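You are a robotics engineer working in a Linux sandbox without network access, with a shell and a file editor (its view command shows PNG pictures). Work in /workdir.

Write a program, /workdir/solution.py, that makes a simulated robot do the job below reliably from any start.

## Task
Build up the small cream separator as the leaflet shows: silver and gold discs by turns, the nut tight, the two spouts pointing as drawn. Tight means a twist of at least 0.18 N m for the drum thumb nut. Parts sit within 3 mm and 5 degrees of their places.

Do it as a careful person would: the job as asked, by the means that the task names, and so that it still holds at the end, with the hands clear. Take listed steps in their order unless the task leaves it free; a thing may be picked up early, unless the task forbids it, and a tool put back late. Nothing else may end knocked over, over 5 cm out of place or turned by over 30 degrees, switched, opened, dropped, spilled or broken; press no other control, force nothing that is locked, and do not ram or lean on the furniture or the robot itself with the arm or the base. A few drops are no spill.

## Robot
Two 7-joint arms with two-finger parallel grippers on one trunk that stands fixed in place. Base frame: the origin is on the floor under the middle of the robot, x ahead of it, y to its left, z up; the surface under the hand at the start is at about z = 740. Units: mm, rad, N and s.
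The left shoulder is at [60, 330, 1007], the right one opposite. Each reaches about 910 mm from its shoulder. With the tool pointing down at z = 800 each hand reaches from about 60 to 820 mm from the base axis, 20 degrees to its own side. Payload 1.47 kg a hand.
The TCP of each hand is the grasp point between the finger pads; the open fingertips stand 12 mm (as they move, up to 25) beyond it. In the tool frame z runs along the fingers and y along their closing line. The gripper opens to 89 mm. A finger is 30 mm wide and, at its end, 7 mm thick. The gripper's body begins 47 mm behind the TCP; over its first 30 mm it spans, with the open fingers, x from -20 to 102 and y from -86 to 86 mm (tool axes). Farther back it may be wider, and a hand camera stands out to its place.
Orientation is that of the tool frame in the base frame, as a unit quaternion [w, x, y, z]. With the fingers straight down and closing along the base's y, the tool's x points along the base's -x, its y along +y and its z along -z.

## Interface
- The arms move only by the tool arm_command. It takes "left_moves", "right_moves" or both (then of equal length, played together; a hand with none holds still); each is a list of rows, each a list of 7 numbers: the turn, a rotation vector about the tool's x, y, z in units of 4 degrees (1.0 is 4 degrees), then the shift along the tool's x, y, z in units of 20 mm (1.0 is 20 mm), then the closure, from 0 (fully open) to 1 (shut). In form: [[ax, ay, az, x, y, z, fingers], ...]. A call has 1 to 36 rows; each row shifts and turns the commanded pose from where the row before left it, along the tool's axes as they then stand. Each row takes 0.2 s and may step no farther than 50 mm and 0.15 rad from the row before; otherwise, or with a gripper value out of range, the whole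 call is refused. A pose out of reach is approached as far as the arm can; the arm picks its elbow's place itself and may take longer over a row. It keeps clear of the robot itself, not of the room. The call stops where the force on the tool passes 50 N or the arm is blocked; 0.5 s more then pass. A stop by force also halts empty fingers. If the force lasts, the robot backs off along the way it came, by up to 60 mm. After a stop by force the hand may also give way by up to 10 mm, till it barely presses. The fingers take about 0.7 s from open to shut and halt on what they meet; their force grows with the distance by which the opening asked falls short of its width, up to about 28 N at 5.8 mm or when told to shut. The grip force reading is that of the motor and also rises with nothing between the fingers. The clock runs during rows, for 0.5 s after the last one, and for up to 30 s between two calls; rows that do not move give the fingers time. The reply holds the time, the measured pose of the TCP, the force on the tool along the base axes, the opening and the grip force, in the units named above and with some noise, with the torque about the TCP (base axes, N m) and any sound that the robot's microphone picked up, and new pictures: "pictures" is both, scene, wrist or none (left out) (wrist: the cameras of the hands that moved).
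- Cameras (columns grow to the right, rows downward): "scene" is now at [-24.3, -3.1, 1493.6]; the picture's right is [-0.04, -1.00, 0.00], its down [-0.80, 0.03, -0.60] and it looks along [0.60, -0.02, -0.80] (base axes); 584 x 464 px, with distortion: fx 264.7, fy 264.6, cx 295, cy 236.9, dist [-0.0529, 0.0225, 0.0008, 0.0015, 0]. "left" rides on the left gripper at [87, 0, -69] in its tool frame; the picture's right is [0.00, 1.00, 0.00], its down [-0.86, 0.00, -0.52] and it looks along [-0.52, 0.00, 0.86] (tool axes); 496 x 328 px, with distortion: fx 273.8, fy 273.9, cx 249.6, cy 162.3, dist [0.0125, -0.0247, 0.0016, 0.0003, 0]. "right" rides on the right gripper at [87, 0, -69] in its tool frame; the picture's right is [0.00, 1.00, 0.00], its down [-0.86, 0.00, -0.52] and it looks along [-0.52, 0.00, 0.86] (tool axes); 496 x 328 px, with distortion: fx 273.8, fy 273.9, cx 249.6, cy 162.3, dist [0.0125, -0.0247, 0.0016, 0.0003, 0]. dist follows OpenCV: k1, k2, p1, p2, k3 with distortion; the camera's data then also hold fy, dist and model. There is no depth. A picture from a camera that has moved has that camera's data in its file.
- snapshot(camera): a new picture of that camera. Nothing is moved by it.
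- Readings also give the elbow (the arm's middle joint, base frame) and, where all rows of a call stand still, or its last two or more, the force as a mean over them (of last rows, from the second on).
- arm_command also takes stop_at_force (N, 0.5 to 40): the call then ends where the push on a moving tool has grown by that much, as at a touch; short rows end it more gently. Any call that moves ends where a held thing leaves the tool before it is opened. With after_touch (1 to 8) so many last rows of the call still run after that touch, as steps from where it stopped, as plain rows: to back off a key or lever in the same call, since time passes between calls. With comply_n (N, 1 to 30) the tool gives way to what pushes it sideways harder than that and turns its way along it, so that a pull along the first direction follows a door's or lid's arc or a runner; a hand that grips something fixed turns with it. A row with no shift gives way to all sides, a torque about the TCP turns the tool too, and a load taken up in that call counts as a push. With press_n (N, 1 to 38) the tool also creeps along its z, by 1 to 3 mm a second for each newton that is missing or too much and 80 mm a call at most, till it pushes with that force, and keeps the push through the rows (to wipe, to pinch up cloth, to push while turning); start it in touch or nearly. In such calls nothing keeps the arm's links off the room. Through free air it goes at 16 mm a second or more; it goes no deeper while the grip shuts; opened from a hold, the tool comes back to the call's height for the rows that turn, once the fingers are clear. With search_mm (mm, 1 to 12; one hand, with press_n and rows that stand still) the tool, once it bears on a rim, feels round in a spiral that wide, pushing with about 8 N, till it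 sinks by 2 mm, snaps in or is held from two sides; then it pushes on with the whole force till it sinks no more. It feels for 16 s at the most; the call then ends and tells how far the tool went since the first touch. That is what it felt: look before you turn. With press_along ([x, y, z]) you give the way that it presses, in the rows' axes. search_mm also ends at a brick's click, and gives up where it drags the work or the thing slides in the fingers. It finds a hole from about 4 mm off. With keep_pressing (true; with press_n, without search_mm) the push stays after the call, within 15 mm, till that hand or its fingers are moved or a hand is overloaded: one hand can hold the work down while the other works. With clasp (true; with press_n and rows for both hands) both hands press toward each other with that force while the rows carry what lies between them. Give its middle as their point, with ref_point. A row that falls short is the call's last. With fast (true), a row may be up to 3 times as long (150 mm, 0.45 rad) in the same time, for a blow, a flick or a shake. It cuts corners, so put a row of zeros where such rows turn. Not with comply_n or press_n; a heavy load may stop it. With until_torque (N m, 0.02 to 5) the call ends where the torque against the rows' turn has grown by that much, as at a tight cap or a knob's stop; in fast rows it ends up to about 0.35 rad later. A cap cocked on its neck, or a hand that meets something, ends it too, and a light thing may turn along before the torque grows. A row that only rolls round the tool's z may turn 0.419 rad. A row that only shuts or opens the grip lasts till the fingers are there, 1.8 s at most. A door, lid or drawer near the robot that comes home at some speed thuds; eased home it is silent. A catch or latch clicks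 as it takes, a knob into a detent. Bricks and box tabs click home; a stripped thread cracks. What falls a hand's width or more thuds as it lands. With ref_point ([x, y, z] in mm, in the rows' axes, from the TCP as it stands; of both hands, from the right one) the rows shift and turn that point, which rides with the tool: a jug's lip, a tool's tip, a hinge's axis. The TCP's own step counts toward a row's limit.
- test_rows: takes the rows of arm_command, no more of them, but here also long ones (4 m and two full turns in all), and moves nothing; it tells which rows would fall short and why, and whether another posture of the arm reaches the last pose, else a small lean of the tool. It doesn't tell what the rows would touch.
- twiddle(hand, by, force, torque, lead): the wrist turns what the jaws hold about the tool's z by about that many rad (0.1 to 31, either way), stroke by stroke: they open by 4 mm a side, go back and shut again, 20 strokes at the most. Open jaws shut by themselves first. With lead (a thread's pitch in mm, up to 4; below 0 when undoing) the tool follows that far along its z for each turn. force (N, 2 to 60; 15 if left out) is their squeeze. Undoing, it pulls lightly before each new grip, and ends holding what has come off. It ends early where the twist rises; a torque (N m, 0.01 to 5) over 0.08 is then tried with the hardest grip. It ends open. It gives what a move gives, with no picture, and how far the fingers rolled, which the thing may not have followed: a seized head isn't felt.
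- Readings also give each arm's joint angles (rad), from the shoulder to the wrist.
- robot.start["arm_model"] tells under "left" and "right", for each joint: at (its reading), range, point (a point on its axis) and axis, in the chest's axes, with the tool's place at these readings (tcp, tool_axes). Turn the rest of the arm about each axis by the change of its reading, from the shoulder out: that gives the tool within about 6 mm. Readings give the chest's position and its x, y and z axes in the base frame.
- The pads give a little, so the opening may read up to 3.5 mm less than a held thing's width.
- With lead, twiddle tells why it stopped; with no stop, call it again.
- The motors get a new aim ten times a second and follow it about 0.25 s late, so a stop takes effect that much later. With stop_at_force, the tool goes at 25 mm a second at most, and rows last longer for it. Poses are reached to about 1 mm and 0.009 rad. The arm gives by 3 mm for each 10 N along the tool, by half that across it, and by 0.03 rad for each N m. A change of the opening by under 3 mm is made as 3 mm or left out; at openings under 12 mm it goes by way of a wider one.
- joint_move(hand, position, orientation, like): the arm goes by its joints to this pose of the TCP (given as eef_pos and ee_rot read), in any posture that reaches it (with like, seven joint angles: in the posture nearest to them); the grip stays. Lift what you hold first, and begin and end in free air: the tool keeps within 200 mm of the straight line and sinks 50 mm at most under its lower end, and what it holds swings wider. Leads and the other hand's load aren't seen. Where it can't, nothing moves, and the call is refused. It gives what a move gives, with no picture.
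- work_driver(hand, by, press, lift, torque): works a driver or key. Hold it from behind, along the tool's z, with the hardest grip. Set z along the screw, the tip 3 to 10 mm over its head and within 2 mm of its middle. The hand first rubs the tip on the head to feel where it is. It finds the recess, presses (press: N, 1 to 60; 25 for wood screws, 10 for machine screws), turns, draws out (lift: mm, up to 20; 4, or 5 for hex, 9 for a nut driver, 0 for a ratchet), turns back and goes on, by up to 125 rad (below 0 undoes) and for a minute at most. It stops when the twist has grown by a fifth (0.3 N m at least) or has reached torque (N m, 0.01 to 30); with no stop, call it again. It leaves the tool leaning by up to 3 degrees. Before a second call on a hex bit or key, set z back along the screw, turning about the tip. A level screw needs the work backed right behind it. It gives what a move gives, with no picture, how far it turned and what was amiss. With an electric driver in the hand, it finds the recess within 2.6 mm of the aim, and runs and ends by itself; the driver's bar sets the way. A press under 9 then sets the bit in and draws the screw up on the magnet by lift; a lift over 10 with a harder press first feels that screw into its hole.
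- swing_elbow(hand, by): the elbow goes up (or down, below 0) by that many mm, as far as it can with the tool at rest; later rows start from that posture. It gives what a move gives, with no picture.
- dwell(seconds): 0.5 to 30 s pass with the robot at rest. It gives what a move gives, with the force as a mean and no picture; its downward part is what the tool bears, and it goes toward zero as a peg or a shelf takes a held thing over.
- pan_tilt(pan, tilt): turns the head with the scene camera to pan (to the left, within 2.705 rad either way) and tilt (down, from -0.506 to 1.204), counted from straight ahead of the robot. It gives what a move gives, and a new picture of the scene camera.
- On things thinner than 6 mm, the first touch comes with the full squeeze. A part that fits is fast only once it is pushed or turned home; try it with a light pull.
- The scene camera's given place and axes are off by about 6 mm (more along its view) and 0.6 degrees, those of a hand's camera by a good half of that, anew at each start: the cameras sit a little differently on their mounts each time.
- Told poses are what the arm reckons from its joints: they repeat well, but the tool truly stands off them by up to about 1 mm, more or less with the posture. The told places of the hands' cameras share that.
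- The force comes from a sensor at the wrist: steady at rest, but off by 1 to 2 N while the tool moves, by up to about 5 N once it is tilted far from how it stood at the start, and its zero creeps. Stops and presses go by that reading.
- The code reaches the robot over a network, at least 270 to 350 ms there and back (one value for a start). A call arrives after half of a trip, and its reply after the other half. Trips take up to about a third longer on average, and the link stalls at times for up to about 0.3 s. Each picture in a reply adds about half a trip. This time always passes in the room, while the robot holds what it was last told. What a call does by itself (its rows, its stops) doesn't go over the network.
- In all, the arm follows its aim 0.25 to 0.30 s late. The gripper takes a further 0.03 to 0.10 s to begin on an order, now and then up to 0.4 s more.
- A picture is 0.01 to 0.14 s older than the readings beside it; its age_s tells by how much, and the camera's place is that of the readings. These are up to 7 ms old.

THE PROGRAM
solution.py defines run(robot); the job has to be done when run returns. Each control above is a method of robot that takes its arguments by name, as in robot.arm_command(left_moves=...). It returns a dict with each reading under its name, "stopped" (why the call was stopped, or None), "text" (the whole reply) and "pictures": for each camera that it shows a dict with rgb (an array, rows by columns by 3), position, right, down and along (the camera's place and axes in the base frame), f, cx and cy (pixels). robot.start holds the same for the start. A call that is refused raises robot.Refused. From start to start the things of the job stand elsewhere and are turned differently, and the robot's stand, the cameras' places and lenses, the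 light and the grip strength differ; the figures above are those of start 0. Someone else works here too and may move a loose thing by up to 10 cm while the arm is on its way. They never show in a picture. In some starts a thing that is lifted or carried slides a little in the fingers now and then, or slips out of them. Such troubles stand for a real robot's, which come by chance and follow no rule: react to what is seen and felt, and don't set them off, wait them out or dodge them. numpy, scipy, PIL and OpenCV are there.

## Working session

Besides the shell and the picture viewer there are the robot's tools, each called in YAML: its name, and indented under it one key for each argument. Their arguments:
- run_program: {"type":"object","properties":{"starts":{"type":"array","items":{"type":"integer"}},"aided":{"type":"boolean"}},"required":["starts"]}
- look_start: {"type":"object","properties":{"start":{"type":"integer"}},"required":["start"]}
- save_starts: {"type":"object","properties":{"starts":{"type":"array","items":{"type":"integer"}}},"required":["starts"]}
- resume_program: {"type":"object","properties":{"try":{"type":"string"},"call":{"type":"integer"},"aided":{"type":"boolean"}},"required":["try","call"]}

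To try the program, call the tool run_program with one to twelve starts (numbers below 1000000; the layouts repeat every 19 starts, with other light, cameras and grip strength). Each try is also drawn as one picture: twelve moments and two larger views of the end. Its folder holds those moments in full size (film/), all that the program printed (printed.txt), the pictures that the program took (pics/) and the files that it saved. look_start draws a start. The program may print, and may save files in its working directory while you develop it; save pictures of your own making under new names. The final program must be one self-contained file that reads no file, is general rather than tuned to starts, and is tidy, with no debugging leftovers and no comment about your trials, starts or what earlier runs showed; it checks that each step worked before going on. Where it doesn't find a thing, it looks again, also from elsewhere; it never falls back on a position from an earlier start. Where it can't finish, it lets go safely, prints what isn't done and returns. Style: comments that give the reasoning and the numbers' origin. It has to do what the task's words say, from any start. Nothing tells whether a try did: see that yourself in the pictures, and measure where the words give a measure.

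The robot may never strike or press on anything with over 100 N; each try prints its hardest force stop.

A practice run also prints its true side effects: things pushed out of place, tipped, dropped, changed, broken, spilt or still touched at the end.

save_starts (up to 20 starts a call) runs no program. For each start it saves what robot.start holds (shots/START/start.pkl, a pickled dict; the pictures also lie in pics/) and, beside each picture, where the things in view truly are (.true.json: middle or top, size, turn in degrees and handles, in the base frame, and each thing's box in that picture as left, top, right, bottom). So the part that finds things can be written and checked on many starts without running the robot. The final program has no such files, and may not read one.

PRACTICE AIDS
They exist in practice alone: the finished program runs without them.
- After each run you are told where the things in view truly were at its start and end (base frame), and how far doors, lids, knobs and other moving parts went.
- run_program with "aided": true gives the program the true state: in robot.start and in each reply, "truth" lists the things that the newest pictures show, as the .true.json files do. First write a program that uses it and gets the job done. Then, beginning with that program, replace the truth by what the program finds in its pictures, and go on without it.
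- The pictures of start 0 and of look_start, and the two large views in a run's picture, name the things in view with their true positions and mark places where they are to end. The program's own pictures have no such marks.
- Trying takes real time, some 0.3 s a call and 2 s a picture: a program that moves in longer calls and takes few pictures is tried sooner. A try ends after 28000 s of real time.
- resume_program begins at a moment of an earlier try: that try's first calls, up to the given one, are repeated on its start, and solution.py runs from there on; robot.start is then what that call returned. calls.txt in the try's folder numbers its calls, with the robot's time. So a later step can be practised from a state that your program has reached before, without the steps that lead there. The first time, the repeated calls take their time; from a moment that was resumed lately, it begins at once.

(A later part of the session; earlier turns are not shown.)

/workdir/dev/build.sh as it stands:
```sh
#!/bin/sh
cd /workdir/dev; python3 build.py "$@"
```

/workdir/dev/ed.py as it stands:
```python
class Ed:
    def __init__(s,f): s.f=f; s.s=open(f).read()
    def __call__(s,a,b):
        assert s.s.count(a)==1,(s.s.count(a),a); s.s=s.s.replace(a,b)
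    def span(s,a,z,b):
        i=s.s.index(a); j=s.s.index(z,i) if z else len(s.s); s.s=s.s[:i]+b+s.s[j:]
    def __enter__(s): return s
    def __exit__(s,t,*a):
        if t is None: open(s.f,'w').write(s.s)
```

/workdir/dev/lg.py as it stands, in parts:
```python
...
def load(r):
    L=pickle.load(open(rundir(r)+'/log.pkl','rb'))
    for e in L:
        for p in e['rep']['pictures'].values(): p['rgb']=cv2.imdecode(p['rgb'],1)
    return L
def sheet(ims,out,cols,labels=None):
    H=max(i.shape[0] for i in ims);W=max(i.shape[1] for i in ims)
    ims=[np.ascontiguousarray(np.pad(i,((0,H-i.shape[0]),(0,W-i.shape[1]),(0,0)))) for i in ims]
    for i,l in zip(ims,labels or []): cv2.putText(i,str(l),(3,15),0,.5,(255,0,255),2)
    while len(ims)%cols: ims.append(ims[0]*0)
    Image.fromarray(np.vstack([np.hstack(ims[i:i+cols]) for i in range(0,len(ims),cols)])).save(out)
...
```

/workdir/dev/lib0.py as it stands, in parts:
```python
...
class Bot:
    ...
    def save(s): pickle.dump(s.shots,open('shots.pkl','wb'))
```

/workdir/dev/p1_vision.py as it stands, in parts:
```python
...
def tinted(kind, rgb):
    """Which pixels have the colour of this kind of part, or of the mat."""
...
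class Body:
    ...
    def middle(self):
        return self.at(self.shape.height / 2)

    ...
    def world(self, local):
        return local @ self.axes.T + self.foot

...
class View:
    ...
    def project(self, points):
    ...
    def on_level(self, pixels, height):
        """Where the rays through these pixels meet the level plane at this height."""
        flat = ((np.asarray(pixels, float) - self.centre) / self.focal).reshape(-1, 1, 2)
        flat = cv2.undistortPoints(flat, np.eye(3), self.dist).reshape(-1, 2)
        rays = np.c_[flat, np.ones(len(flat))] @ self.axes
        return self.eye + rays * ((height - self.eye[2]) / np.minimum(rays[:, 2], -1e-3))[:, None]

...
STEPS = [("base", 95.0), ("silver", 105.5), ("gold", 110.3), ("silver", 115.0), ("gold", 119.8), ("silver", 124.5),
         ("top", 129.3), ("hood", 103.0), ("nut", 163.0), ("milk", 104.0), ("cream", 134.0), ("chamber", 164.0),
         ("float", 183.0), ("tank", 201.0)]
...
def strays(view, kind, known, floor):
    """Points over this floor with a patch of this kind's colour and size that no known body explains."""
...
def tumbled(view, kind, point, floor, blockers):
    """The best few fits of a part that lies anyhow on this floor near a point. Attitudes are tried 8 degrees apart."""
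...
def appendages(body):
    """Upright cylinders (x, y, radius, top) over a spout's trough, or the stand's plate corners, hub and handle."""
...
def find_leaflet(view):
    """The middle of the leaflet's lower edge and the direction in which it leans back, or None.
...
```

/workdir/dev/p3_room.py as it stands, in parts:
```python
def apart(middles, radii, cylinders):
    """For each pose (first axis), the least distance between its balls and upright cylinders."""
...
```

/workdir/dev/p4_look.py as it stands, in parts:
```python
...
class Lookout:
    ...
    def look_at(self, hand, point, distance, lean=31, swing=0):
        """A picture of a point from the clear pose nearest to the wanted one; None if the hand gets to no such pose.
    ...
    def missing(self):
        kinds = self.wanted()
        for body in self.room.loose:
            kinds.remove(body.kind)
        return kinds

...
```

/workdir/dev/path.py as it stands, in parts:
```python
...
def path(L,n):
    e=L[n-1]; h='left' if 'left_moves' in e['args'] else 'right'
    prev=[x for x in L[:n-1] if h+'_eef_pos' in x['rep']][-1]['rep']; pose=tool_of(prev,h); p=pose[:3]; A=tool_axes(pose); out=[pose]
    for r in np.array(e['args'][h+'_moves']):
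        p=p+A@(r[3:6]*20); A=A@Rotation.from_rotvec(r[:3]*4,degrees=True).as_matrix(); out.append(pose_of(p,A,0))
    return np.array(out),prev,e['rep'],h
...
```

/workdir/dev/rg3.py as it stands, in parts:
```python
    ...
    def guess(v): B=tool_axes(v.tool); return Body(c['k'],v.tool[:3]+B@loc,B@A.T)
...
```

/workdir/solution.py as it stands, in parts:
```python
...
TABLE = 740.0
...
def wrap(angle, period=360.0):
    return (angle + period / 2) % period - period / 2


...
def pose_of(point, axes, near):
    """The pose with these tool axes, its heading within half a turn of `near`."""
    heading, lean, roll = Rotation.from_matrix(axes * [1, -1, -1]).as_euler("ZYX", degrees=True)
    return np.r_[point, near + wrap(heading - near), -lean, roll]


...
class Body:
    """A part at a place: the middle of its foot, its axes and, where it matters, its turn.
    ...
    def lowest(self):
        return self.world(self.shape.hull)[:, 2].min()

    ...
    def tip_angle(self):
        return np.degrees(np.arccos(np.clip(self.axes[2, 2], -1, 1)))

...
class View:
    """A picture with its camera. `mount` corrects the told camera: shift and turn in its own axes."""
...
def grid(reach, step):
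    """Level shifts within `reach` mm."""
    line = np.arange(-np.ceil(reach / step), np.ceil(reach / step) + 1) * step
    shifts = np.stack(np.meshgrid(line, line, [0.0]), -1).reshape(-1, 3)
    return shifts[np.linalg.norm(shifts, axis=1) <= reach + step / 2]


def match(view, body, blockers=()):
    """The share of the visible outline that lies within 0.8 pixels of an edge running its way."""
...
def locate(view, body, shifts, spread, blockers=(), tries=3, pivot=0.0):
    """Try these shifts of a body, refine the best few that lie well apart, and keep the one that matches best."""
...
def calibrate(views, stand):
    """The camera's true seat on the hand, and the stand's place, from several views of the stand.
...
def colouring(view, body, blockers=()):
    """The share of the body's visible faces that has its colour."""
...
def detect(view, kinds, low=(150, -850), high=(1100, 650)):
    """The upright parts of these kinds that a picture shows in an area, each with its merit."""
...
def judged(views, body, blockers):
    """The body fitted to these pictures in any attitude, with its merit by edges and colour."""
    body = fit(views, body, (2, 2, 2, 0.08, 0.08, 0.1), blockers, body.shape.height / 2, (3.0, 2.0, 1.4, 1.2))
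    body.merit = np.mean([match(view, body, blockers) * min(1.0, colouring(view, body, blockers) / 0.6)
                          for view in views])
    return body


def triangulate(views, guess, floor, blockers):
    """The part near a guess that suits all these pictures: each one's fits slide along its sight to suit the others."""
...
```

View /workdir/tmp/a.png

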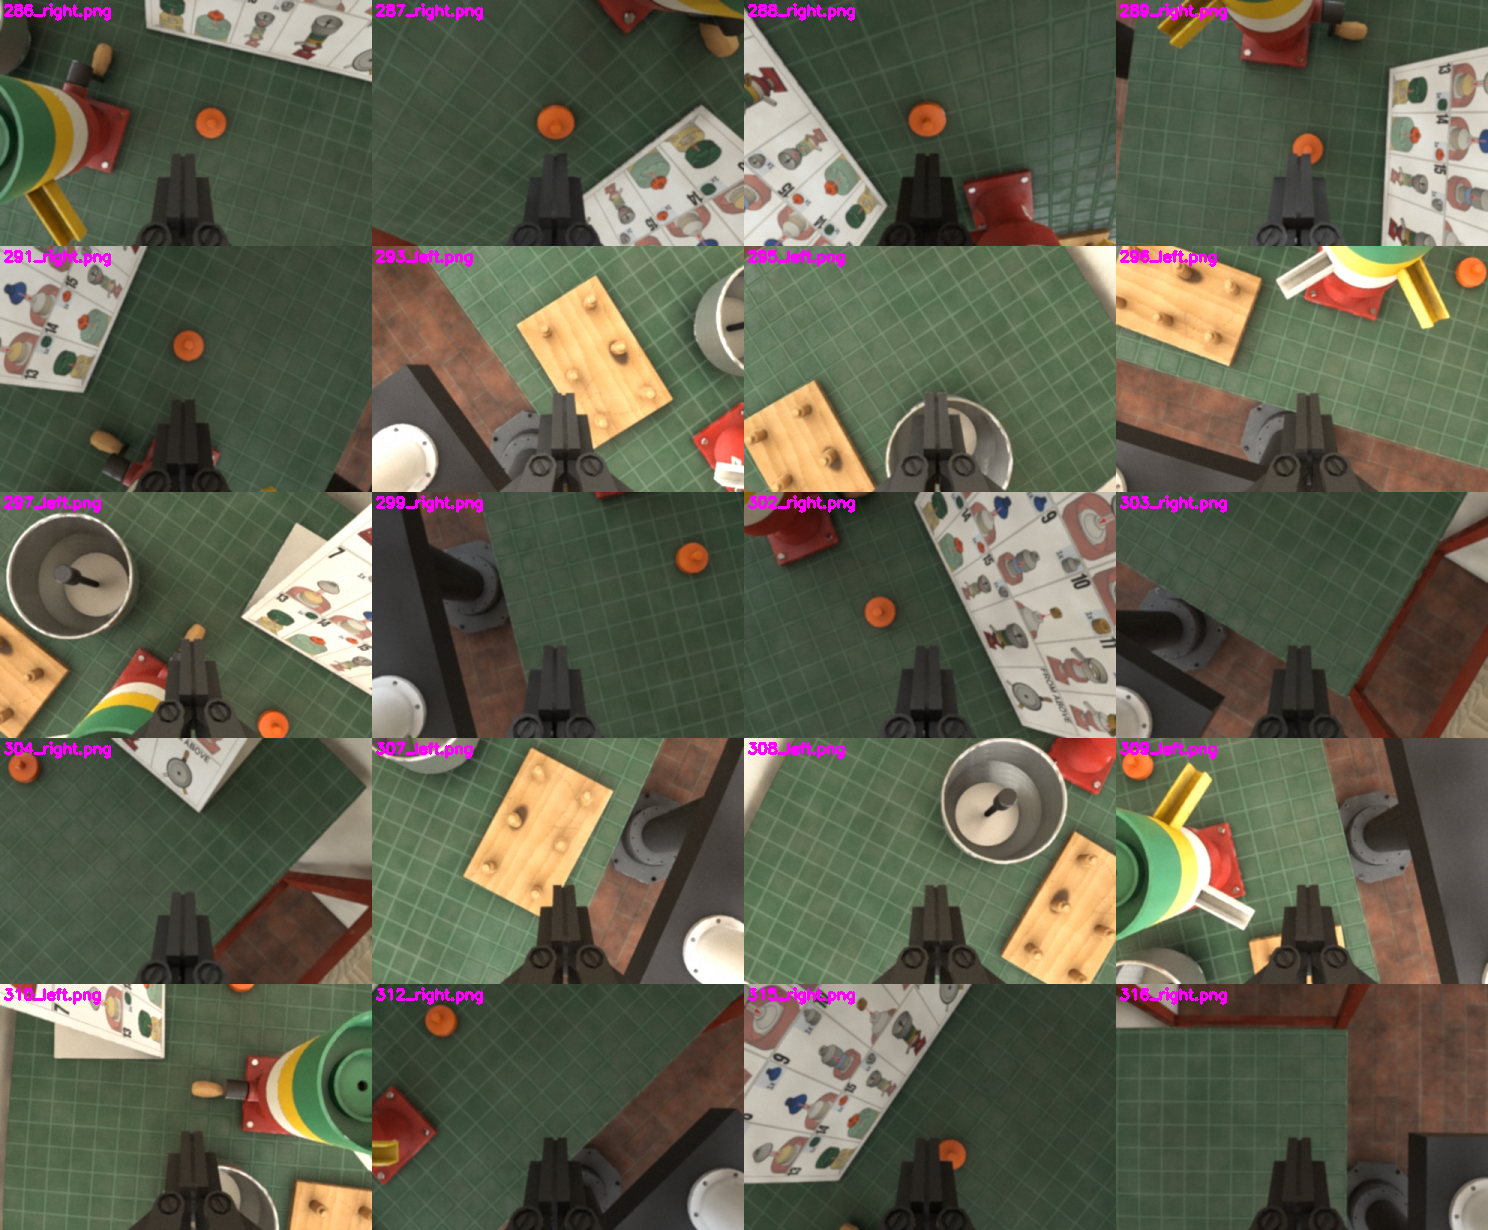

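```bash
cd /workdir/dev; cat > rp.py <<'E'
import os; os.environ['OMP_NUM_THREADS']='1'; os.environ['OPENBLAS_NUM_THREADS']='1'
import sys,json,glob,importlib.util,numpy as np
from PIL import Image
np.set_printoptions(precision=2,suppress=True,linewidth=200)
def sol(path='/workdir/solution.py'):
    sp=importlib.util.spec_from_file_location('s',path); S=importlib.util.module_from_spec(sp); sp.loader.exec_module(S); return S
def view(S,f,mount=np.zeros(6),gap=0.0):
    p=json.load(open(f[:-4]+'.json')); p['rgb']=np.array(Image.open(f).convert('RGB'))
    C=np.array([p['right'],p['down'],p['along']]); T=np.array([[0,1,0],[-0.8555,0,-0.518],[-0.518,0,0.8555]])
    A=C.T@T; u,_,v=np.linalg.svd(A); A=u@v
    return S.View(p,mount,S.pose_of(np.array(p['position'])-A@S.CAMERA,A,0.0),gap)
E
cat > /tmp/t.py <<'E'
from rp import *
S=sol(); d='/workdir/runs/042_start110/pics/'
fs=sorted(glob.glob(d+'0[01]*_right.png')); print([f[-13:] for f in fs])
vs=[view(S,f) for f in fs[2:8]]
m,st,q=S.calibrate(vs,S.Body('stand',[550,0,740])); print(m,st.foot,q)
V={n:view(S,d+f'{n}_right.png',m) for n in (286,287,288,289,291,299,302)}
for n,v in V.items():
    print(n,[(b.foot,round(b.merit,2),round(S.colouring(v,b),2)) for b in S.detect(v,['float'])])
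    b=S.locate(v,S.Body('float',[625,-202,740]),S.grid(3,1),S.STANDING); print('   truth',b.foot,b.merit,S.colouring(v,b),S.match(v,b))
g=S.detect(V[286],['float'])
if g:
    views=[V[286],V[287],V[288]]
    b=S.judged(views,g[0],[]); print('judged',b.foot,b.tip_angle(),b.merit,b.lowest(),[(S.match(v,b),S.colouring(v,b)) for v in views])
    b=S.triangulate(views,g[0],740,[]); print('tri',b.foot,b.tip_angle(),b.merit,b.lowest())
E
PYTHONPATH=. python3 /tmp/t.py
```

```text
Traceback (most recent call last):
  File "/tmp/t.py", line 2, in <module>
    S=sol(); d='/workdir/runs/042_start110/pics/'
  File "/workdir/dev/rp.py", line 6, in sol
    sp=importlib.util.spec_from_file_location('s',path); S=importlib.util.module_from_spec(sp); sp.loader.exec_module(S); return S
                                                                                                ~~~~~~~~~~~~~~~~~~~~~^^^
  File "/workdir/solution.py", line 12, in <module>
    import cv2
ModuleNotFoundError: No module named 'cv2'
```

```bash
cd /workdir/dev; PYTHONPATH=.:$PYTHONPATH python3 /tmp/t.py
```

```text
['000_right.png', '005_right.png', '007_right.png', '008_right.png', '010_right.png', '011_right.png', '013_right.png', '018_right.png']
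[ 1.86 -3.88  5.61 -0.    0.    0.  ] [549.62  -0.41 739.84] 0.8384132530900149
286 [(array([ 624.15, -200.97,  740.06]), 0.78, 1.0)]
   truth [ 624.18 -200.89  740.06] 0.78125 1.0 0.78125
287 [(array([ 625.64, -202.5 ,  740.11]), 0.8, 1.0)]
   truth [ 625.66 -202.53  740.11] 0.7403846153846153 0.9954545454545455 0.7403846153846153
288 [(array([ 625.55, -200.3 ,  740.08]), 0.83, 1.0)]
   truth [ 625.67 -200.42  740.11] 0.8307783018867925 1.0 0.8307783018867925
289 [(array([ 624.78, -201.19,  740.02]), 0.89, 1.0)]
   truth [ 624.79 -201.14  740.02] 0.8932676518883417 1.0 0.8932676518883417
291 [(array([ 624.72, -200.6 ,  740.06]), 0.91, 1.0)]
   truth [ 624.7  -200.57  740.06] 0.90625 1.0 0.90625
299 [(array([ 624.31, -202.14,  740.07]), 0.8, 1.0)]
   truth [ 624.6  -202.09  739.95] 0.8143382352941176 1.0 0.8143382352941176
302 [(array([ 624.32, -201.41,  740.02]), 0.86, 0.99)]
   truth [ 624.33 -201.39  740.02] 0.8574695121951219 0.9871244635193133 0.8574695121951219
judged [ 624.97 -201.38  742.16] 1.8111891785647984 0.7932483528002395 741.3701114214942 [(0.6592261904761905, 1.0), (0.8867924528301887, 0.9819004524886877), (0.8337264150943396, 1.0)]
tri [ 624.79 -201.45  751.22] 179.57911181411325 0.8928952991452991 728.7725641814569
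```

```bash
cd /workdir/dev; grep -n "def triangulate" -A 18 p1_vision.py; grep -n "def measure" -A 34 p4_look.py; cd /workdir/runs/042_start106; python3 - <<'E'
import sys; sys.path.insert(0,'/workdir/dev')
from lg import *
import glob
fs=sorted(glob.glob('pics/*.png')); print(len(fs), ' '.join(f[5:-4] for f in fs))
E
```

```text
545:def triangulate(views, guess, floor, blockers):
546-    """The part near a guess that suits all these pictures: each one's fits slide along its sight to suit the others."""
547-    best = judged(views, guess, blockers)
548-    for view in views:
549-        point = (best if best.merit > 0.45 else guess).middle()
550-        for body in tumbled(view, guess.kind, point, floor, blockers):
551-            shifts, votes = np.arange(-25.0, 50)[:, None] * unit(view.eye - body.middle()), 0
552-            for other in views:
553-                points, tangents, _, _ = visible_outline(other, body, blockers)
554-                if len(points) > 12:
555-                    votes = votes + other.alignment(body.world(points), tangents @ body.axes.T, shifts).mean(1)
556-            body = judged(views, body.shifted(np.r_[shifts[np.argmax(votes)], 0, 0]), blockers)
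557-            best = max(best, body, key=lambda one: one.merit)
558-    return best
559-
560-
561-def appendages(body):
562-    """Upright cylinders (x, y, radius, top) over a spout's trough, or the stand's plate corners, hub and handle."""
563-    if body.yaw is None or body.kind == "base":
168:    def measure(self, hand, view, guess, floor):
169-        """A part that lies anyhow near a guess, by this picture and two more from other sides; or None."""
170-        TAG[0] = "measure"
171-        swing = view.tool[3] - hand.outward(guess.middle())
172-        views = [self.look_at(hand, guess.middle(), 280, 0, wrap(swing + turn)) for turn in (120, -120)]
173-        views = [view] + [other for other in views if other]
174-        body = triangulate(views, guess, floor, self.neighbours(guess))
175-        dbg("  measure", body.kind, body.middle(), "tip", body.tip_angle(), "low", body.lowest() - TABLE, body.merit)
176-        if len(views) < 2 or body.merit < 0.65 or body.lowest() < TABLE - 6:
177-            return None
178-        # It may be a part that is known already, or a piece of a trough or of the crank.
179-        for other in self.room.loose + self.room.stack:
180-            if other.shape is body.shape and np.linalg.norm(body.middle() - other.middle()) < 12:
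181-                return None
182-            if len(appendages(other)) and apart(body.middle()[None, None], 0, appendages(other)) < -2:
183-                return None
184-        if body.kind == "nut" and body.tip_angle() > 90:
185-            body = Body("nut", body.at(body.shape.height), body.axes * [1, -1, -1])
186-        # Views that are nearly alike tell the height poorly, but with nothing near it a part can only be on the table.
187-        alone = apart((body.middle() - 200 * UP)[None, None], 0, self.room.cylinders()[:-1])[0] > body.shape.radius + 10
188-        rest = TABLE if alone else min((TABLE, BOARD, PEG_SHOULDER), key=lambda level: abs(level - body.lowest()))
189-        if alone or abs(rest - body.lowest()) < 4:
190-            body = Body(body.kind, body.foot, np.eye(3) if body.tip_angle() < 5 else body.axes)
191-            body.foot[2] += rest - body.lowest()
192-        if body.kind in TROUGHS:
193-            yaws = [yaw for view in views if (yaw := trough_direction(view, body)) is not None]
194-            body.yaw = yaws[0] if yaws else None
195-        return None if body.kind in TROUGHS and body.yaw is None else body
196-
197-    def may_lie_at(self, point, tried):
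198-        return (self.room.off_leaflet(point) > 0 and min(np.linalg.norm(point - place) for place in self.ground) < 300
199-                and all(np.linalg.norm((point - place)[:2]) > 25 for place in tried))
200-
201-    def on_table(self, view, point):
202-        """Whether the mat or the pegs' board is round this point, and not the floor beyond the table's edge."""
210 000_left 000_right 000_scene 004_scene 005_right 007_right 010_right 011_right 013_right 017_right 019_right 020_right 022_right 023_right 025_right 028_left 030_left 031_left 033_left 034_left 036_left 038_left 039_left 041_left 042_left 046_right 048_right 049_scene 051_right 052_right 053_right 055_right 056_right 063_right 065_right 066_scene 068_right 069_right 070_right 071_right 073_right 080_right 083_left 084_scene 086_left 087_left 088_left 089_left 091_left 098_left 100_right 102_scene 104_right 105_right 106_right 107_right 109_right 115_right 117_right 119_right 120_right 121_right 122_right 124_right 130_right 133_left 134_scene 136_left 137_left 138_left 139_left 140_left 147_left 148_left 149_scene 151_left 152_left 153_left 154_left 155_left 162_left 163_left 164_scene 166_left 167_left 168_left 169_left 176_left 177_left 178_left 179_left 180_left 183_left 184_left 187_left 189_right 192_left 194_right 197_left 199_right 202_left 204_left 205_left 206_left 207_left 209_left 210_left 213_left 215_left 216_left 218_right 219_right 220_right 222_right 223_right 224_right 225_right 226_right 230_left 232_left 233_left 234_left 235_left 238_left 239_left 240_left 244_right 246_right 247_right 248_right 249_right 251_right 252_right 253_right 260_left 261_left 264_left 267_left 268_scene 274_left 275_left 276_scene 278_left 279_left 280_left 281_left 287_left 289_left 292_left 294_right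 295_scene 297_right 298_right 299_right 300_right 301_right 307_right 309_left 310_scene 312_left 318_left 320_right 321_scene 323_right 324_right 325_right 326_right 327_right 331_right 335_right 338_right 341_right 348_right 349_right 350_scene 352_right 353_right 354_right 355_right 356_right 362_right 363_right 364_scene 366_right 367_right 368_right 369_right 370_right 376_right 377_right 379_right 380_right 381_right 382_right 383_right 389_right 390_right 393_right 394_right 395_right 396_right 397_right 403_right 405_left 407_left 408_left 409_left 410_left 411_left 416_left
```

```bash
cd /workdir/runs/042_start106; python3 - <<'E'
import sys; sys.path.insert(0,'/workdir/dev')
from lg import *
import glob
fs=[f for f in sorted(glob.glob('pics/*.png')) if 163<=int(f.split('/')[1][:3])<=210]
ims=[cv2.resize(np.array(Image.open(f).convert('RGB')),(298,197),interpolation=cv2.INTER_AREA) for f in fs[:25]]
sheet(ims,'/workdir/tmp/a.png',5,[f[5:] for f in fs[:25]])
E
```

```text
(no output)
```

View /workdir/tmp/a.png

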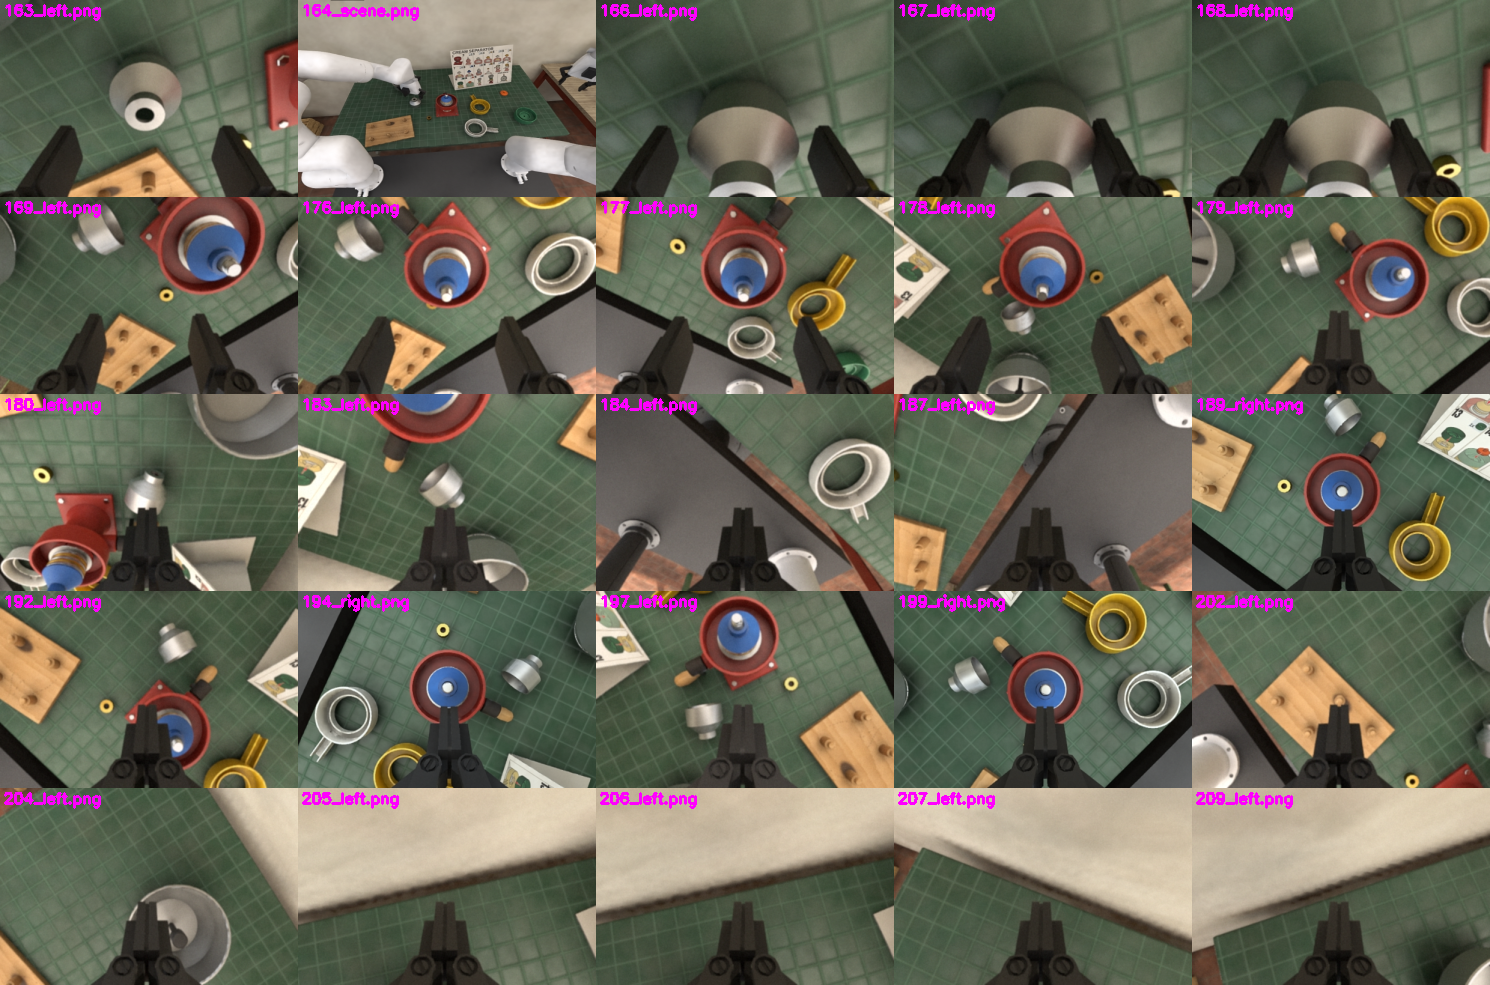

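```bash
cd /workdir/dev; cat > /tmp/t.py <<'E'
from rp import *
S=sol(); d='/workdir/runs/042_start106/pics/'
vs=[view(S,d+f'{n:03d}_left.png') for n in (30,31,33,34,36,38)]
m,st,q=S.calibrate(vs,S.Body('stand',[450,-50,740])); print(m,st.foot,q)
st.yaw=0.0
known=[st]+[S.Body(k,st.foot+[0,0,z]) for k,z in S.STEPS[:7]]
V={n:view(S,d+f'{n}_left.png',m) for n in (179,180,183,192,197,260,261,264) }
v=V[179]
for p in S.strays(v,'hood',known,740)[:4]:
    g=S.tumbled(v,'hood',p,740,known); print(p,[(b.middle(),round(b.tip_angle()),round(b.merit,2)) for b in g[:2]])
p=min(S.strays(v,'hood',known,740),key=lambda p:np.linalg.norm(p[:2]-[520,60]))
g=S.tumbled(v,'hood',p,740,known)[0]
for ns in ((179,180,183),(260,261,264)):
    views=[V[n] for n in ns]
    b=S.triangulate(views,g,740,known); print('tri',b.middle(),b.tip_angle(),b.merit,b.lowest(),[(round(S.match(v,b,known),2),round(S.colouring(v,b,known),2)) for v in views], S.apart(b.middle()[None,None],0,S.appendages(st)))
E
PYTHONPATH=.:$PYTHONPATH python3 /tmp/t.py
```

```text
[ 1.64  2.65  7.2  -0.    0.    0.  ] [450.79 -50.14 740.64] 0.8890475283964717
[579.71  41.2  756.9 ] [(array([573.03,  43.88, 778.14]), 90, np.float64(0.77)), (array([566.3 ,  44.98, 787.53]), 43, np.float64(0.42))]
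[726.42 176.55 756.9 ] [(array([714.71, 166.01, 785.21]), 29, np.float64(0.68)), (array([711.62, 171.74, 778.82]), 88, np.float64(0.58))]
[146.13 -77.88 756.9 ] [(array([151.97, -77.91, 773.78]), 131, np.float64(0.65)), (array([182.69, -56.66, 783.4 ]), 23, np.float64(0.47))]
[681.06 244.59 756.9 ] [(array([660.69, 209.62, 786.37]), 32, np.float64(0.55)), (array([677.88, 232.95, 775.46]), 111, np.float64(0.49))]
tri [573.05  43.79 778.44] 90.06416551656235 0.6256052388879033 744.6335600217385 [(0.78, 0.86), (0.29, 0.73), (0.81, 0.89)] [78.99]
tri [574.5   44.72 774.56] 90.70040398890444 0.6668005045239754 740.7377458993535 [(0.72, 0.84), (0.56, 0.6), (0.73, 0.91)] [79.88]
```

```bash
cd /workdir/runs; cat > /tmp/m.py <<'E'
import re,glob,numpy as np,os
rows=[]
for f in sorted(glob.glob('/workdir/runs/0*/dbg.txt')):
    if int(f.split('/')[3][:3])<24: continue
    L=[]
    for l in open(f):
        m=re.match(r'\[(\d+)\]\s+measure (\w+) \[\s*([-\d.]+)\s+([-\d.]+)\s+([-\d.]+)\s*\] tip ([-\d.]+) low ([-\d.]+) ([-\d.]+)',l)
        if m: L.append((int(m[1]),m[2],np.array([float(m[i]) for i in (3,4,5)]),float(m[6]),float(m[7]),float(m[8])))
    for i,e in enumerate(L):
        ok=e[5]>=0.65 and e[4]>=-6
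        same=[o for o in L[i+1:] if o[1]==e[1] and o[5]>=0.65 and o[4]>=-6 and np.linalg.norm(o[2][:2]-e[2][:2])<15]
        rows.append((f.split('/')[3],e,ok,bool(same),os.path.exists(f.replace('dbg.txt','log.pkl'))))
print(len(rows),sum(r[2] for r in rows))
import collections
for k in sorted({r[1][1] for r in rows}):
    a=np.array([r[1][5] for r in rows if r[1][1]==k and r[2]]); b=[r for r in rows if r[1][1]==k and not r[2]]
    print(k,'acc',len(a),np.round(np.percentile(a,[0,10,50]),2) if len(a) else '', 'rej true',[(r[1][5],r[1][4]) for r in b if r[3]],'rej other',sorted([r[1][5] for r in b if not r[3]])[::-1][:14],len(b))
E
python3 /tmp/m.py; du -sh /workdir/runs; df -h /workdir | tail -1
```

```text
491 158
base acc 12 [0.79 0.8  0.86] rej true [] rej other [0.59] 1
chamber acc 10 [0.7  0.73 0.96] rej true [(0.63, -2.32), (0.61, -2.15)] rej other [0.64, 0.57, 0.55, 0.54, 0.54, 0.53, 0.53, 0.51, 0.49, 0.49, 0.48, 0.45, 0.45, 0.44] 80
cream acc 6 [0.82 0.88 0.96] rej true [] rej other [0.4] 1
float acc 4 [0.84 0.84 0.88] rej true [] rej other [] 0
gold acc 20 [0.74 0.83 0.96] rej true [(0.64, -17.92)] rej other [0.76, 0.74, 0.71, 0.66, 0.64, 0.63, 0.58, 0.56, 0.53, 0.51, 0.5, 0.46, 0.43, 0.43] 16
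hood acc 5 [0.82 0.84 0.91] rej true [(0.5, 98.46)] rej other [0.48, 0.45, 0.42, 0.41, 0.41, 0.4, 0.4, 0.39, 0.39, 0.38, 0.38, 0.38, 0.38, 0.37] 63
milk acc 10 [0.73 0.75 0.94] rej true [(0.57, 0.38), (0.47, -17.06)] rej other [0.37, 0.35, 0.34, 0.34, 0.34, 0.33, 0.33, 0.33, 0.32, 0.32, 0.32, 0.32, 0.31, 0.31] 42
nut acc 25 [0.67 0.71 0.93] rej true [(0.67, -19.84), (0.75, -9.02)] rej other [0.59, 0.58, 0.55, 0.55, 0.43, 0.43] 8
silver acc 57 [0.65 0.76 0.94] rej true [] rej other [0.68, 0.63, 0.61, 0.6, 0.6, 0.59, 0.57, 0.56, 0.51, 0.51, 0.5, 0.48, 0.43, 0.43] 121
tank acc 6 [0.67 0.68 0.8 ] rej true [] rej other [0.31] 1
top acc 3 [0.85 0.87 0.97] rej true [] rej other [] 0
12G	/workdir/runs
/dev/vda        252G   15G   67G  18% /
```

```bash
cd /workdir/dev; cat > /tmp/e.py <<'E'
from ed import Ed
with Ed('p1_vision.py') as r:
    r('''            best = max(best, body, key=lambda one: one.merit)
    return best


def appendages''','''            # Upside down, a part may show fewer circles and so match better, but it then reaches into the table.
            best = max(best, body, key=lambda one: (not one.sunk(), one.merit))
    return best


def appendages''')
E
grep -n "def lowest" -A 3 p*.py; grep -n "def find_fallen" -A 52 p4_look.py; grep -n "self.hints, self.ground" p4_look.py
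cat > /tmp/t.py <<'E'
from rp import *
S=sol(); d='/workdir/runs/042_start106/pics/'
for n in (204,205,206,207,209):
    v=view(S,d+f'{n}_left.png'); m=S.tinted('mat',v.rgb)&(v.clear>0)
    P=v.on_level(np.argwhere(m)[::7,::-1],740); print(n,v.tool,'mat far x',np.percentile(P[:,0],[98,99.5]))
E
PYTHONPATH=.:$PYTHONPATH python3 /tmp/t.py
```

```text
p1_vision.py:134:    def lowest(self):
p1_vision.py-135-        return self.world(self.shape.hull)[:, 2].min()
p1_vision.py-136-
p1_vision.py-137-    def world(self, local):
208:    def find_fallen(self, hand, view, tried):
209-        """Add a missing part that this picture shows in any attitude, on the table or in the stand's cup."""
210-        for kind in sorted(set(self.missing()) & self.fallen):
211-            known = self.room.stack + self.room.loose
212-            guesses = [(body, body.middle(), TABLE) for body in detect(view, [kind])
213-                       if not any(overlap(body, other) for other in known)]
214-            for floor in (TABLE, CUP):
215-                points = [point for point in strays(view, kind, known, floor) if self.may_lie_at(point, tried)
216-                          and (self.on_table(view, point) if floor == TABLE else self.room.off_axis(point) < 60)]
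217-                for point in points[:3]:
218-                    blockers = self.neighbours(Body(kind, point))
219-                    guesses += [(guess, point, floor) for guess in tumbled(view, kind, point, floor, blockers)[:1]]
220-            dbg("  strays", kind, [(np.round(p).tolist(), round(float(g.merit), 2)) for g, p, f in guesses])
221-            # A peg's wood is much like brass, so what lies on the mat comes first.
222-            guesses.sort(key=lambda guess: 0.2 * (kind == "nut" and self.room.by_pegs(guess[1])) - guess[0].merit)
223-            for guess, point, floor in guesses[:2]:
224-                if guess.merit > 0.58 and self.may_lie_at(point, tried):
225-                    tried.append(point)
226-                    body = self.measure(hand, view, guess, floor)
227-                    if body:
228-                        self.room.loose.append(body)
229-                        break
230-
231-    def search(self):
232-        """Look until no part is missing: round the hinted places, then all over the table from new sides."""
233-        spots = [np.r_[x, y, TABLE] for y in (300, 30, -240, -510) for x in (380, 700)]
234-        looks = [(np.r_[hint[:2], TABLE], swing) for swing in (0, 80, -80) for hint in self.hints]
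235-        tried, self.doubted = self.doubted, []
236-        for point, swing in looks + [(spot, swing) for swing in (60, -60) for spot in spots]:
237-            if not self.missing():
238-                break
239-            TAG[0] = "search"
240-            dbg("search", self.missing(), point, swing)
241-            hand = self.nearest_hand(point)
242-            hand.opening = 0
243-            view = self.look_at(hand, point, 360, swing=swing)
244-            if view:
245-                self.take_stock([view])
246-                self.find_fallen(hand, view, tried)
247-        # What was not found standing may have fallen over.
248-        self.fallen.update(self.missing())
249-        self.hints = self.hints[-3:] if self.missing() else []
250-
251-    def neighbours(self, body):
252-        return [other for other in self.room.loose + self.room.stack
253-                if other is not body and np.linalg.norm(other.foot[:2] - body.foot[:2]) < 220]
254-
255-    def confirm(self, view, body):
256-        """The body as this close picture shows it, within 8 mm of where it was."""
257-        blockers = self.neighbours(body)
258-        seen = locate(view, body, grid(8, 1), STANDING if body.tip_angle() < 1 else TIPPED, blockers,
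259-                      pivot=body.shape.height / 2)
260-        dbg(TAG[0], body.kind, seen.foot - body.foot, seen.merit, colouring(view, seen, blockers))
17:        self.hints, self.ground, self.doubted, self.suspected, self.fallen = [], [], [], [], set()
204 [679.6  267.49 995.85  57.37  31.15  -0.09] mat far x [910.11 917.82]
205 [861.66 145.3  954.88 -12.88  40.11  -0.02] mat far x [920.09 922.27]
206 [861.66 145.29 954.88 -12.86  40.11  -0.02] mat far x [920.11 922.25]
207 [871.52 328.06 941.98  21.66  40.11  -0.08] mat far x [918.27 920.18]
209 [869.87 373.4  941.42 -18.63  40.27   0.3 ] mat far x [920.22 922.14]
```

```bash
cd /workdir/dev; cat > /tmp/t.py <<'E'
from rp import *
import cv2
S=sol(); f='/workdir/runs/042_start106/pics/004_scene.png'
p=json.load(open(f[:-4]+'.json')); p['rgb']=np.array(Image.open(f).convert('RGB')); v=S.View(p)
print(S.find_leaflet(v))
im=cv2.resize(p['rgb'],None,fx=1.6,fy=1.6,interpolation=cv2.INTER_CUBIC)
for x,c in ((920,(255,0,0)),(1000,(0,0,255)),(1080,(255,0,255))):
    for y in np.arange(-2000,2001,100):
        q=v.project(np.array([x,y,0.]))*1.6; cv2.circle(im,(int(q[0]),int(q[1])),1,c,-1)
Image.fromarray(im).save('/workdir/tmp/a.png')
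E
PYTHONPATH=.:$PYTHONPATH python3 /tmp/t.py
```

```text
(array([ 675., -322.,  740.]), np.float64(7.0))
```

View /workdir/tmp/a.png

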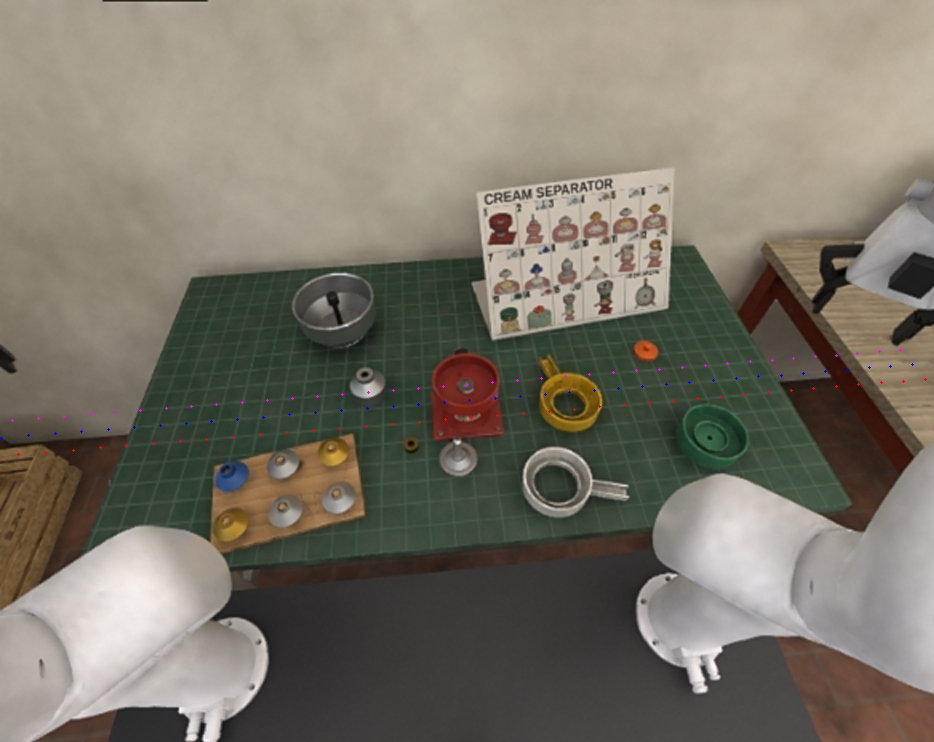

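```bash
cd /workdir/dev; cat > /tmp/t.py <<'E'
from rp import *
import cv2
from scipy import ndimage
S=sol()
for f in sorted(glob.glob('/workdir/runs/04[12]_start*/pics/004_scene.png'))[:19]:
    p=json.load(open(f[:-4]+'.json')); p['rgb']=np.array(Image.open(f).convert('RGB')); v=S.View(p)
    L=S.find_leaflet(v); m=ndimage.binary_opening(S.tinted('mat',v.rgb),iterations=2); lab,n=ndimage.label(m); m=lab==np.argmax(np.bincount(lab.ravel())[1:])+1
    P=v.on_level(np.argwhere(m)[:,::-1],740); far=np.percentile(P[:,0],99.7)
    print(f.split('/')[3],L[0][:2],L[1],'far',round(far),'behind leaflet',round(far-L[0][0]),'y',np.percentile(P[:,1],[.3,99.7]))
E
PYTHONPATH=.:$PYTHONPATH python3 /tmp/t.py
```

```text
041_start88 [ 795. -394.] 2.0 far 1032 behind leaflet 237 y [-724.81  564.76]
041_start89 [ 726. -337.] -2.0 far 958 behind leaflet 232 y [-744.14  536.73]
041_start90 [ 879. -508.] 2.0 far 1115 behind leaflet 236 y [-800.81  493.99]
041_start91 [ 756. -259.] 3.0 far 1013 behind leaflet 257 y [-646.46  644.9 ]
041_start92 [ 786. -328.] -3.0 far 1004 behind leaflet 218 y [-639.12  636.58]
041_start93 [ 771. -310.] -2.0 far 1004 behind leaflet 233 y [-698.83  590.47]
041_start94 [ 828. -445.] -13.0 far 1070 behind leaflet 242 y [-740.2   547.91]
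041_start95 [ 729. -205.] 0.0 far 990 behind leaflet 261 y [-635.21  643.94]
041_start96 [ 699. -424.] -4.0 far 979 behind leaflet 280 y [-748.48  560.2 ]
041_start97 [ 837. -379.] 0.0 far 1050 behind leaflet 213 y [-806.86  487.75]
041_start98 [ 918. -355.] 1.0 far 1122 behind leaflet 204 y [-744.01  548.96]
041_start99 [ 762. -361.] 2.0 far 1018 behind leaflet 256 y [-798.95  492.67]
042_start100 [ 804. -355.] 0.0 far 1055 behind leaflet 251 y [-781.34  491.33]
042_start101 [ 765. -511.] -1.0 far 1024 behind leaflet 259 y [-785.54  503.63]
042_start102 [ 822. -433.] -6.0 far 1058 behind leaflet 236 y [-752.47  540.56]
042_start103 [ 828. -301.] -1.0 far 1064 behind leaflet 236 y [-750.85  540.88]
042_start104 [ 894. -340.] -4.0 far 1123 behind leaflet 229 y [-740.52  563.66]
042_start105 [ 690. -466.] -1.0 far 959 behind leaflet 269 y [-735.81  550.52]
042_start106 [ 675. -322.] 7.0 far 933 behind leaflet 258 y [-692.16  606.08]
```

```bash
cd /workdir/dev; mkdir -p bak7; cp p*.py bak7/; grep -n "off_leaflet" p*.py | cut -c1-110; cat >> /tmp/e.py <<'E'
with Ed('p1_vision.py') as r:
    r('''        return self.world(self.shape.hull)[:, 2].min()

''','''        return self.world(self.shape.hull)[:, 2].min()

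    def sunk(self):
        """Whether it reaches deeper into the table than a fit can be off."""
        return self.lowest() < TABLE - 6

''')
with Ed('p3_room.py') as r:
    r('''        """From these points to the leaning sheet or what is behind it, less 25 mm for the head camera's error."""
''','''        """From these points to the leaning sheet or what is behind it, less 25 mm for the head camera's error.

        The sheet's prop takes up some 210 mm of the table, and the wall stands 55 mm off the table's far edge.
        """
''')
    r('''        return np.linalg.norm(np.maximum([0.454 * up - 0.891 * back, abs(along) - 210, up - 265], 0), axis=0) - 25
''','''        sheet = np.linalg.norm(np.maximum([0.454 * up - 0.891 * back, abs(along) - 210, up - 265], 0), axis=0)
        return np.minimum(sheet, middle[0] + 265 - points[..., 0]) - 25
''')
with Ed('p4_look.py') as r:
    r('''        self.hints, self.ground, self.doubted, self.suspected, self.fallen = [], [], [], [], set()
''','''        self.hints, self.ground, self.doubted, self.suspected, self.fallen = [], [], [], [], set()
        self.in_vain = 0
''')
    r('''    def measure(self, hand, view, guess, floor):
''','''    def convincing(self, body, merit):
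        """Whether a fit has this merit. Glare can spoil a view, so each search in vain asks a little less."""
        return body.merit > merit - 0.04 * min(self.in_vain, 3)

    def measure(self, hand, view, guess, floor):
''')
    r('''body.merit < 0.65 or body.lowest() < TABLE - 6:''','''not self.convincing(body, 0.65) or body.sunk():''')
    r('''if guess.merit > 0.58 and self.may_lie_at''','''if self.convincing(guess, 0.58) and self.may_lie_at''')
    r('''            view = self.look_at(hand, point, 360, swing=swing)
''','''            view = self.look_at(hand, point, 360, swing=swing + wrap(40 * self.in_vain, 100))
''')
    r('''        self.hints = self.hints[-3:] if self.missing() else []
''','''        self.hints, self.in_vain = (self.hints[-3:], self.in_vain + 1) if self.missing() else ([], 0)
''')
E
PYTHONPATH=.:$PYTHONPATH python3 /tmp/e.py && ./build.sh final=1 && awk 'length>120' ../solution.py | wc -l
cat > /tmp/t.py <<'E'
from rp import *
S=sol(); d='/workdir/runs/042_start110/pics/'
fs=sorted(glob.glob(d+'0[01]*_right.png'))
m,st,q=S.calibrate([view(S,f) for f in fs[2:8]],S.Body('stand',[550,0,740]))
V={n:view(S,d+f'{n}_right.png',m) for n in (286,287,288)}
b=S.triangulate(list(V.values()),S.detect(V[286],['float'])[0],740,[]); print('tri',b.foot,b.tip_angle(),b.merit,b.lowest())
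E
PYTHONPATH=.:$PYTHONPATH python3 /tmp/t.py; cat sm.sh; sed -n 1,30p mc.py
```

```text
p3_room.py:43:    def off_leaflet(self, points):
p3_room.py:61:                     (self.off_leaflet(middles) - radii).min(1)]
p3_room.py:67:                          self.off_leaflet(feet) - load.shape.radius]
p3_room.py:70:                distances += [apart(trough + 18 * UP, 14, others), self.off_leaflet(trough).min(
p3_room.py:91:        free = np.minimum(apart(middles[:, None] - 100 * UP, 0, self.cylinders([body])[:-1]), se
p4_look.py:198:        return (self.room.off_leaflet(point) > 0 and min(np.linalg.norm(point - place) for plac
0
tri [ 624.97 -201.38  742.16] 1.8111891785647984 0.7932483528002395 741.3701114214942
#!/bin/sh
# summary of troubles in a run
for d in /workdir/runs/$1*; do echo "== $(basename $d)"; grep -E "TROUBLE|INJECT|measure |SHORT|no look|stays|touch |felt|GAVE|Traceback|rolled \[|=====" $d/dbg.txt | sed -E 's/ +/ /g; s/===== (\w+) (\w)\w+ \[ ?([-0-9]+)\.[0-9]* ([-0-9]+).*/=\1:\2(\3,\4)/; s/stopped short \(stopped in row ([0-9]+).*left the tool.*/SLIP \1/; s/\.([0-9])[0-9]/.\1/g; s/TROUBLE the/!!/' | awk '/\] =/{p=$0; if(f)print; f=0; next} {if(p!=""&&!q[p]++ && !seen[p])print p; print; f=1}' | uniq | cut -c1-150; done
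from dry import *
mode=sys.argv[1]; rng=np.random.default_rng(int(sys.argv[2])); tally={}; t00=time.time()
def truly_free(room,b,m=3):
    a=footprint(b)[:,None]; C=room.cylinders([b])[:-1]
    C=C.copy(); C[C[:,2]==56,2]=48
    return (np.linalg.norm(a[...,:2]-C[:,:2],axis=2)-a[...,2]-C[:,2]).min()>m and room.off_leaflet(b.foot)>b.shape.radius-15
while time.time()-t00<float(sys.argv[3]):
    s=int(rng.choice(list(STAND))); job=setup(s); room=job.room
    for n,(kind,seat) in enumerate(STEPS):
        b=[x for x in room.loose if x.kind==kind][0]; old=b.foot.copy()
        if (mode=='move')!=(kind in ON_PEGS) or mode=='drop':
            for _ in range(30):
                if mode=='move': b.foot=old+rng.uniform(30,100)*toward(rng.uniform(0,360))
                else: f=rng.uniform(0,1); b.foot=np.r_[(old*f+room.stack[0].foot*(1-f)+rng.normal(0,50,3))[:2],TABLE]
                if truly_free(room,b,3 if mode=='move' else -3): break
            else: b.foot=old
            keep=room.loose; room.loose=[x for x in keep if x.kind!=kind or x is b]; room.loose+=[Body('float',(2000,0,740))]*(len(keep)-len(room.loose)); t0=time.time()
            try:
                t=job.plan(kind,seat); r='drag' if isinstance(t.grip,Fingertip) else 'table' if room.off_axis(t.target.foot)>20 else 'ok'
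                if r=='ok' and not job.plan_to_stand(b,seat,1.0): r='tight'
            except Trouble: r='NONE'
            if r in('NONE',) or time.time()-t0>15: print(s,kind,r,np.round(b.foot),'rel stand',np.round(b.foot-room.stack[0].foot),b.yaw,f'{time.time()-t0:.0f}s',flush=True)
            tally.setdefault(kind,{}).setdefault(r,0); tally[kind][r]+=1; room.loose=keep
        if b in room.loose: room.loose.remove(b)
        room.stack.append(job.target(None,kind,seat))
print(tally)
```

```bash
cd /workdir/dev; ./build.sh; timeout 400 python3 mc.py move 5 240 2>&1 | tail -12; ./build.sh inject=0.4
```

```text
{'base': {'ok': 39}, 'hood': {'ok': 39}, 'nut': {'table': 14, 'ok': 25}, 'milk': {'ok': 39}, 'cream': {'ok': 39}, 'chamber': {'ok': 39}, 'float': {'ok': 39}, 'tank': {'ok': 39}}
```

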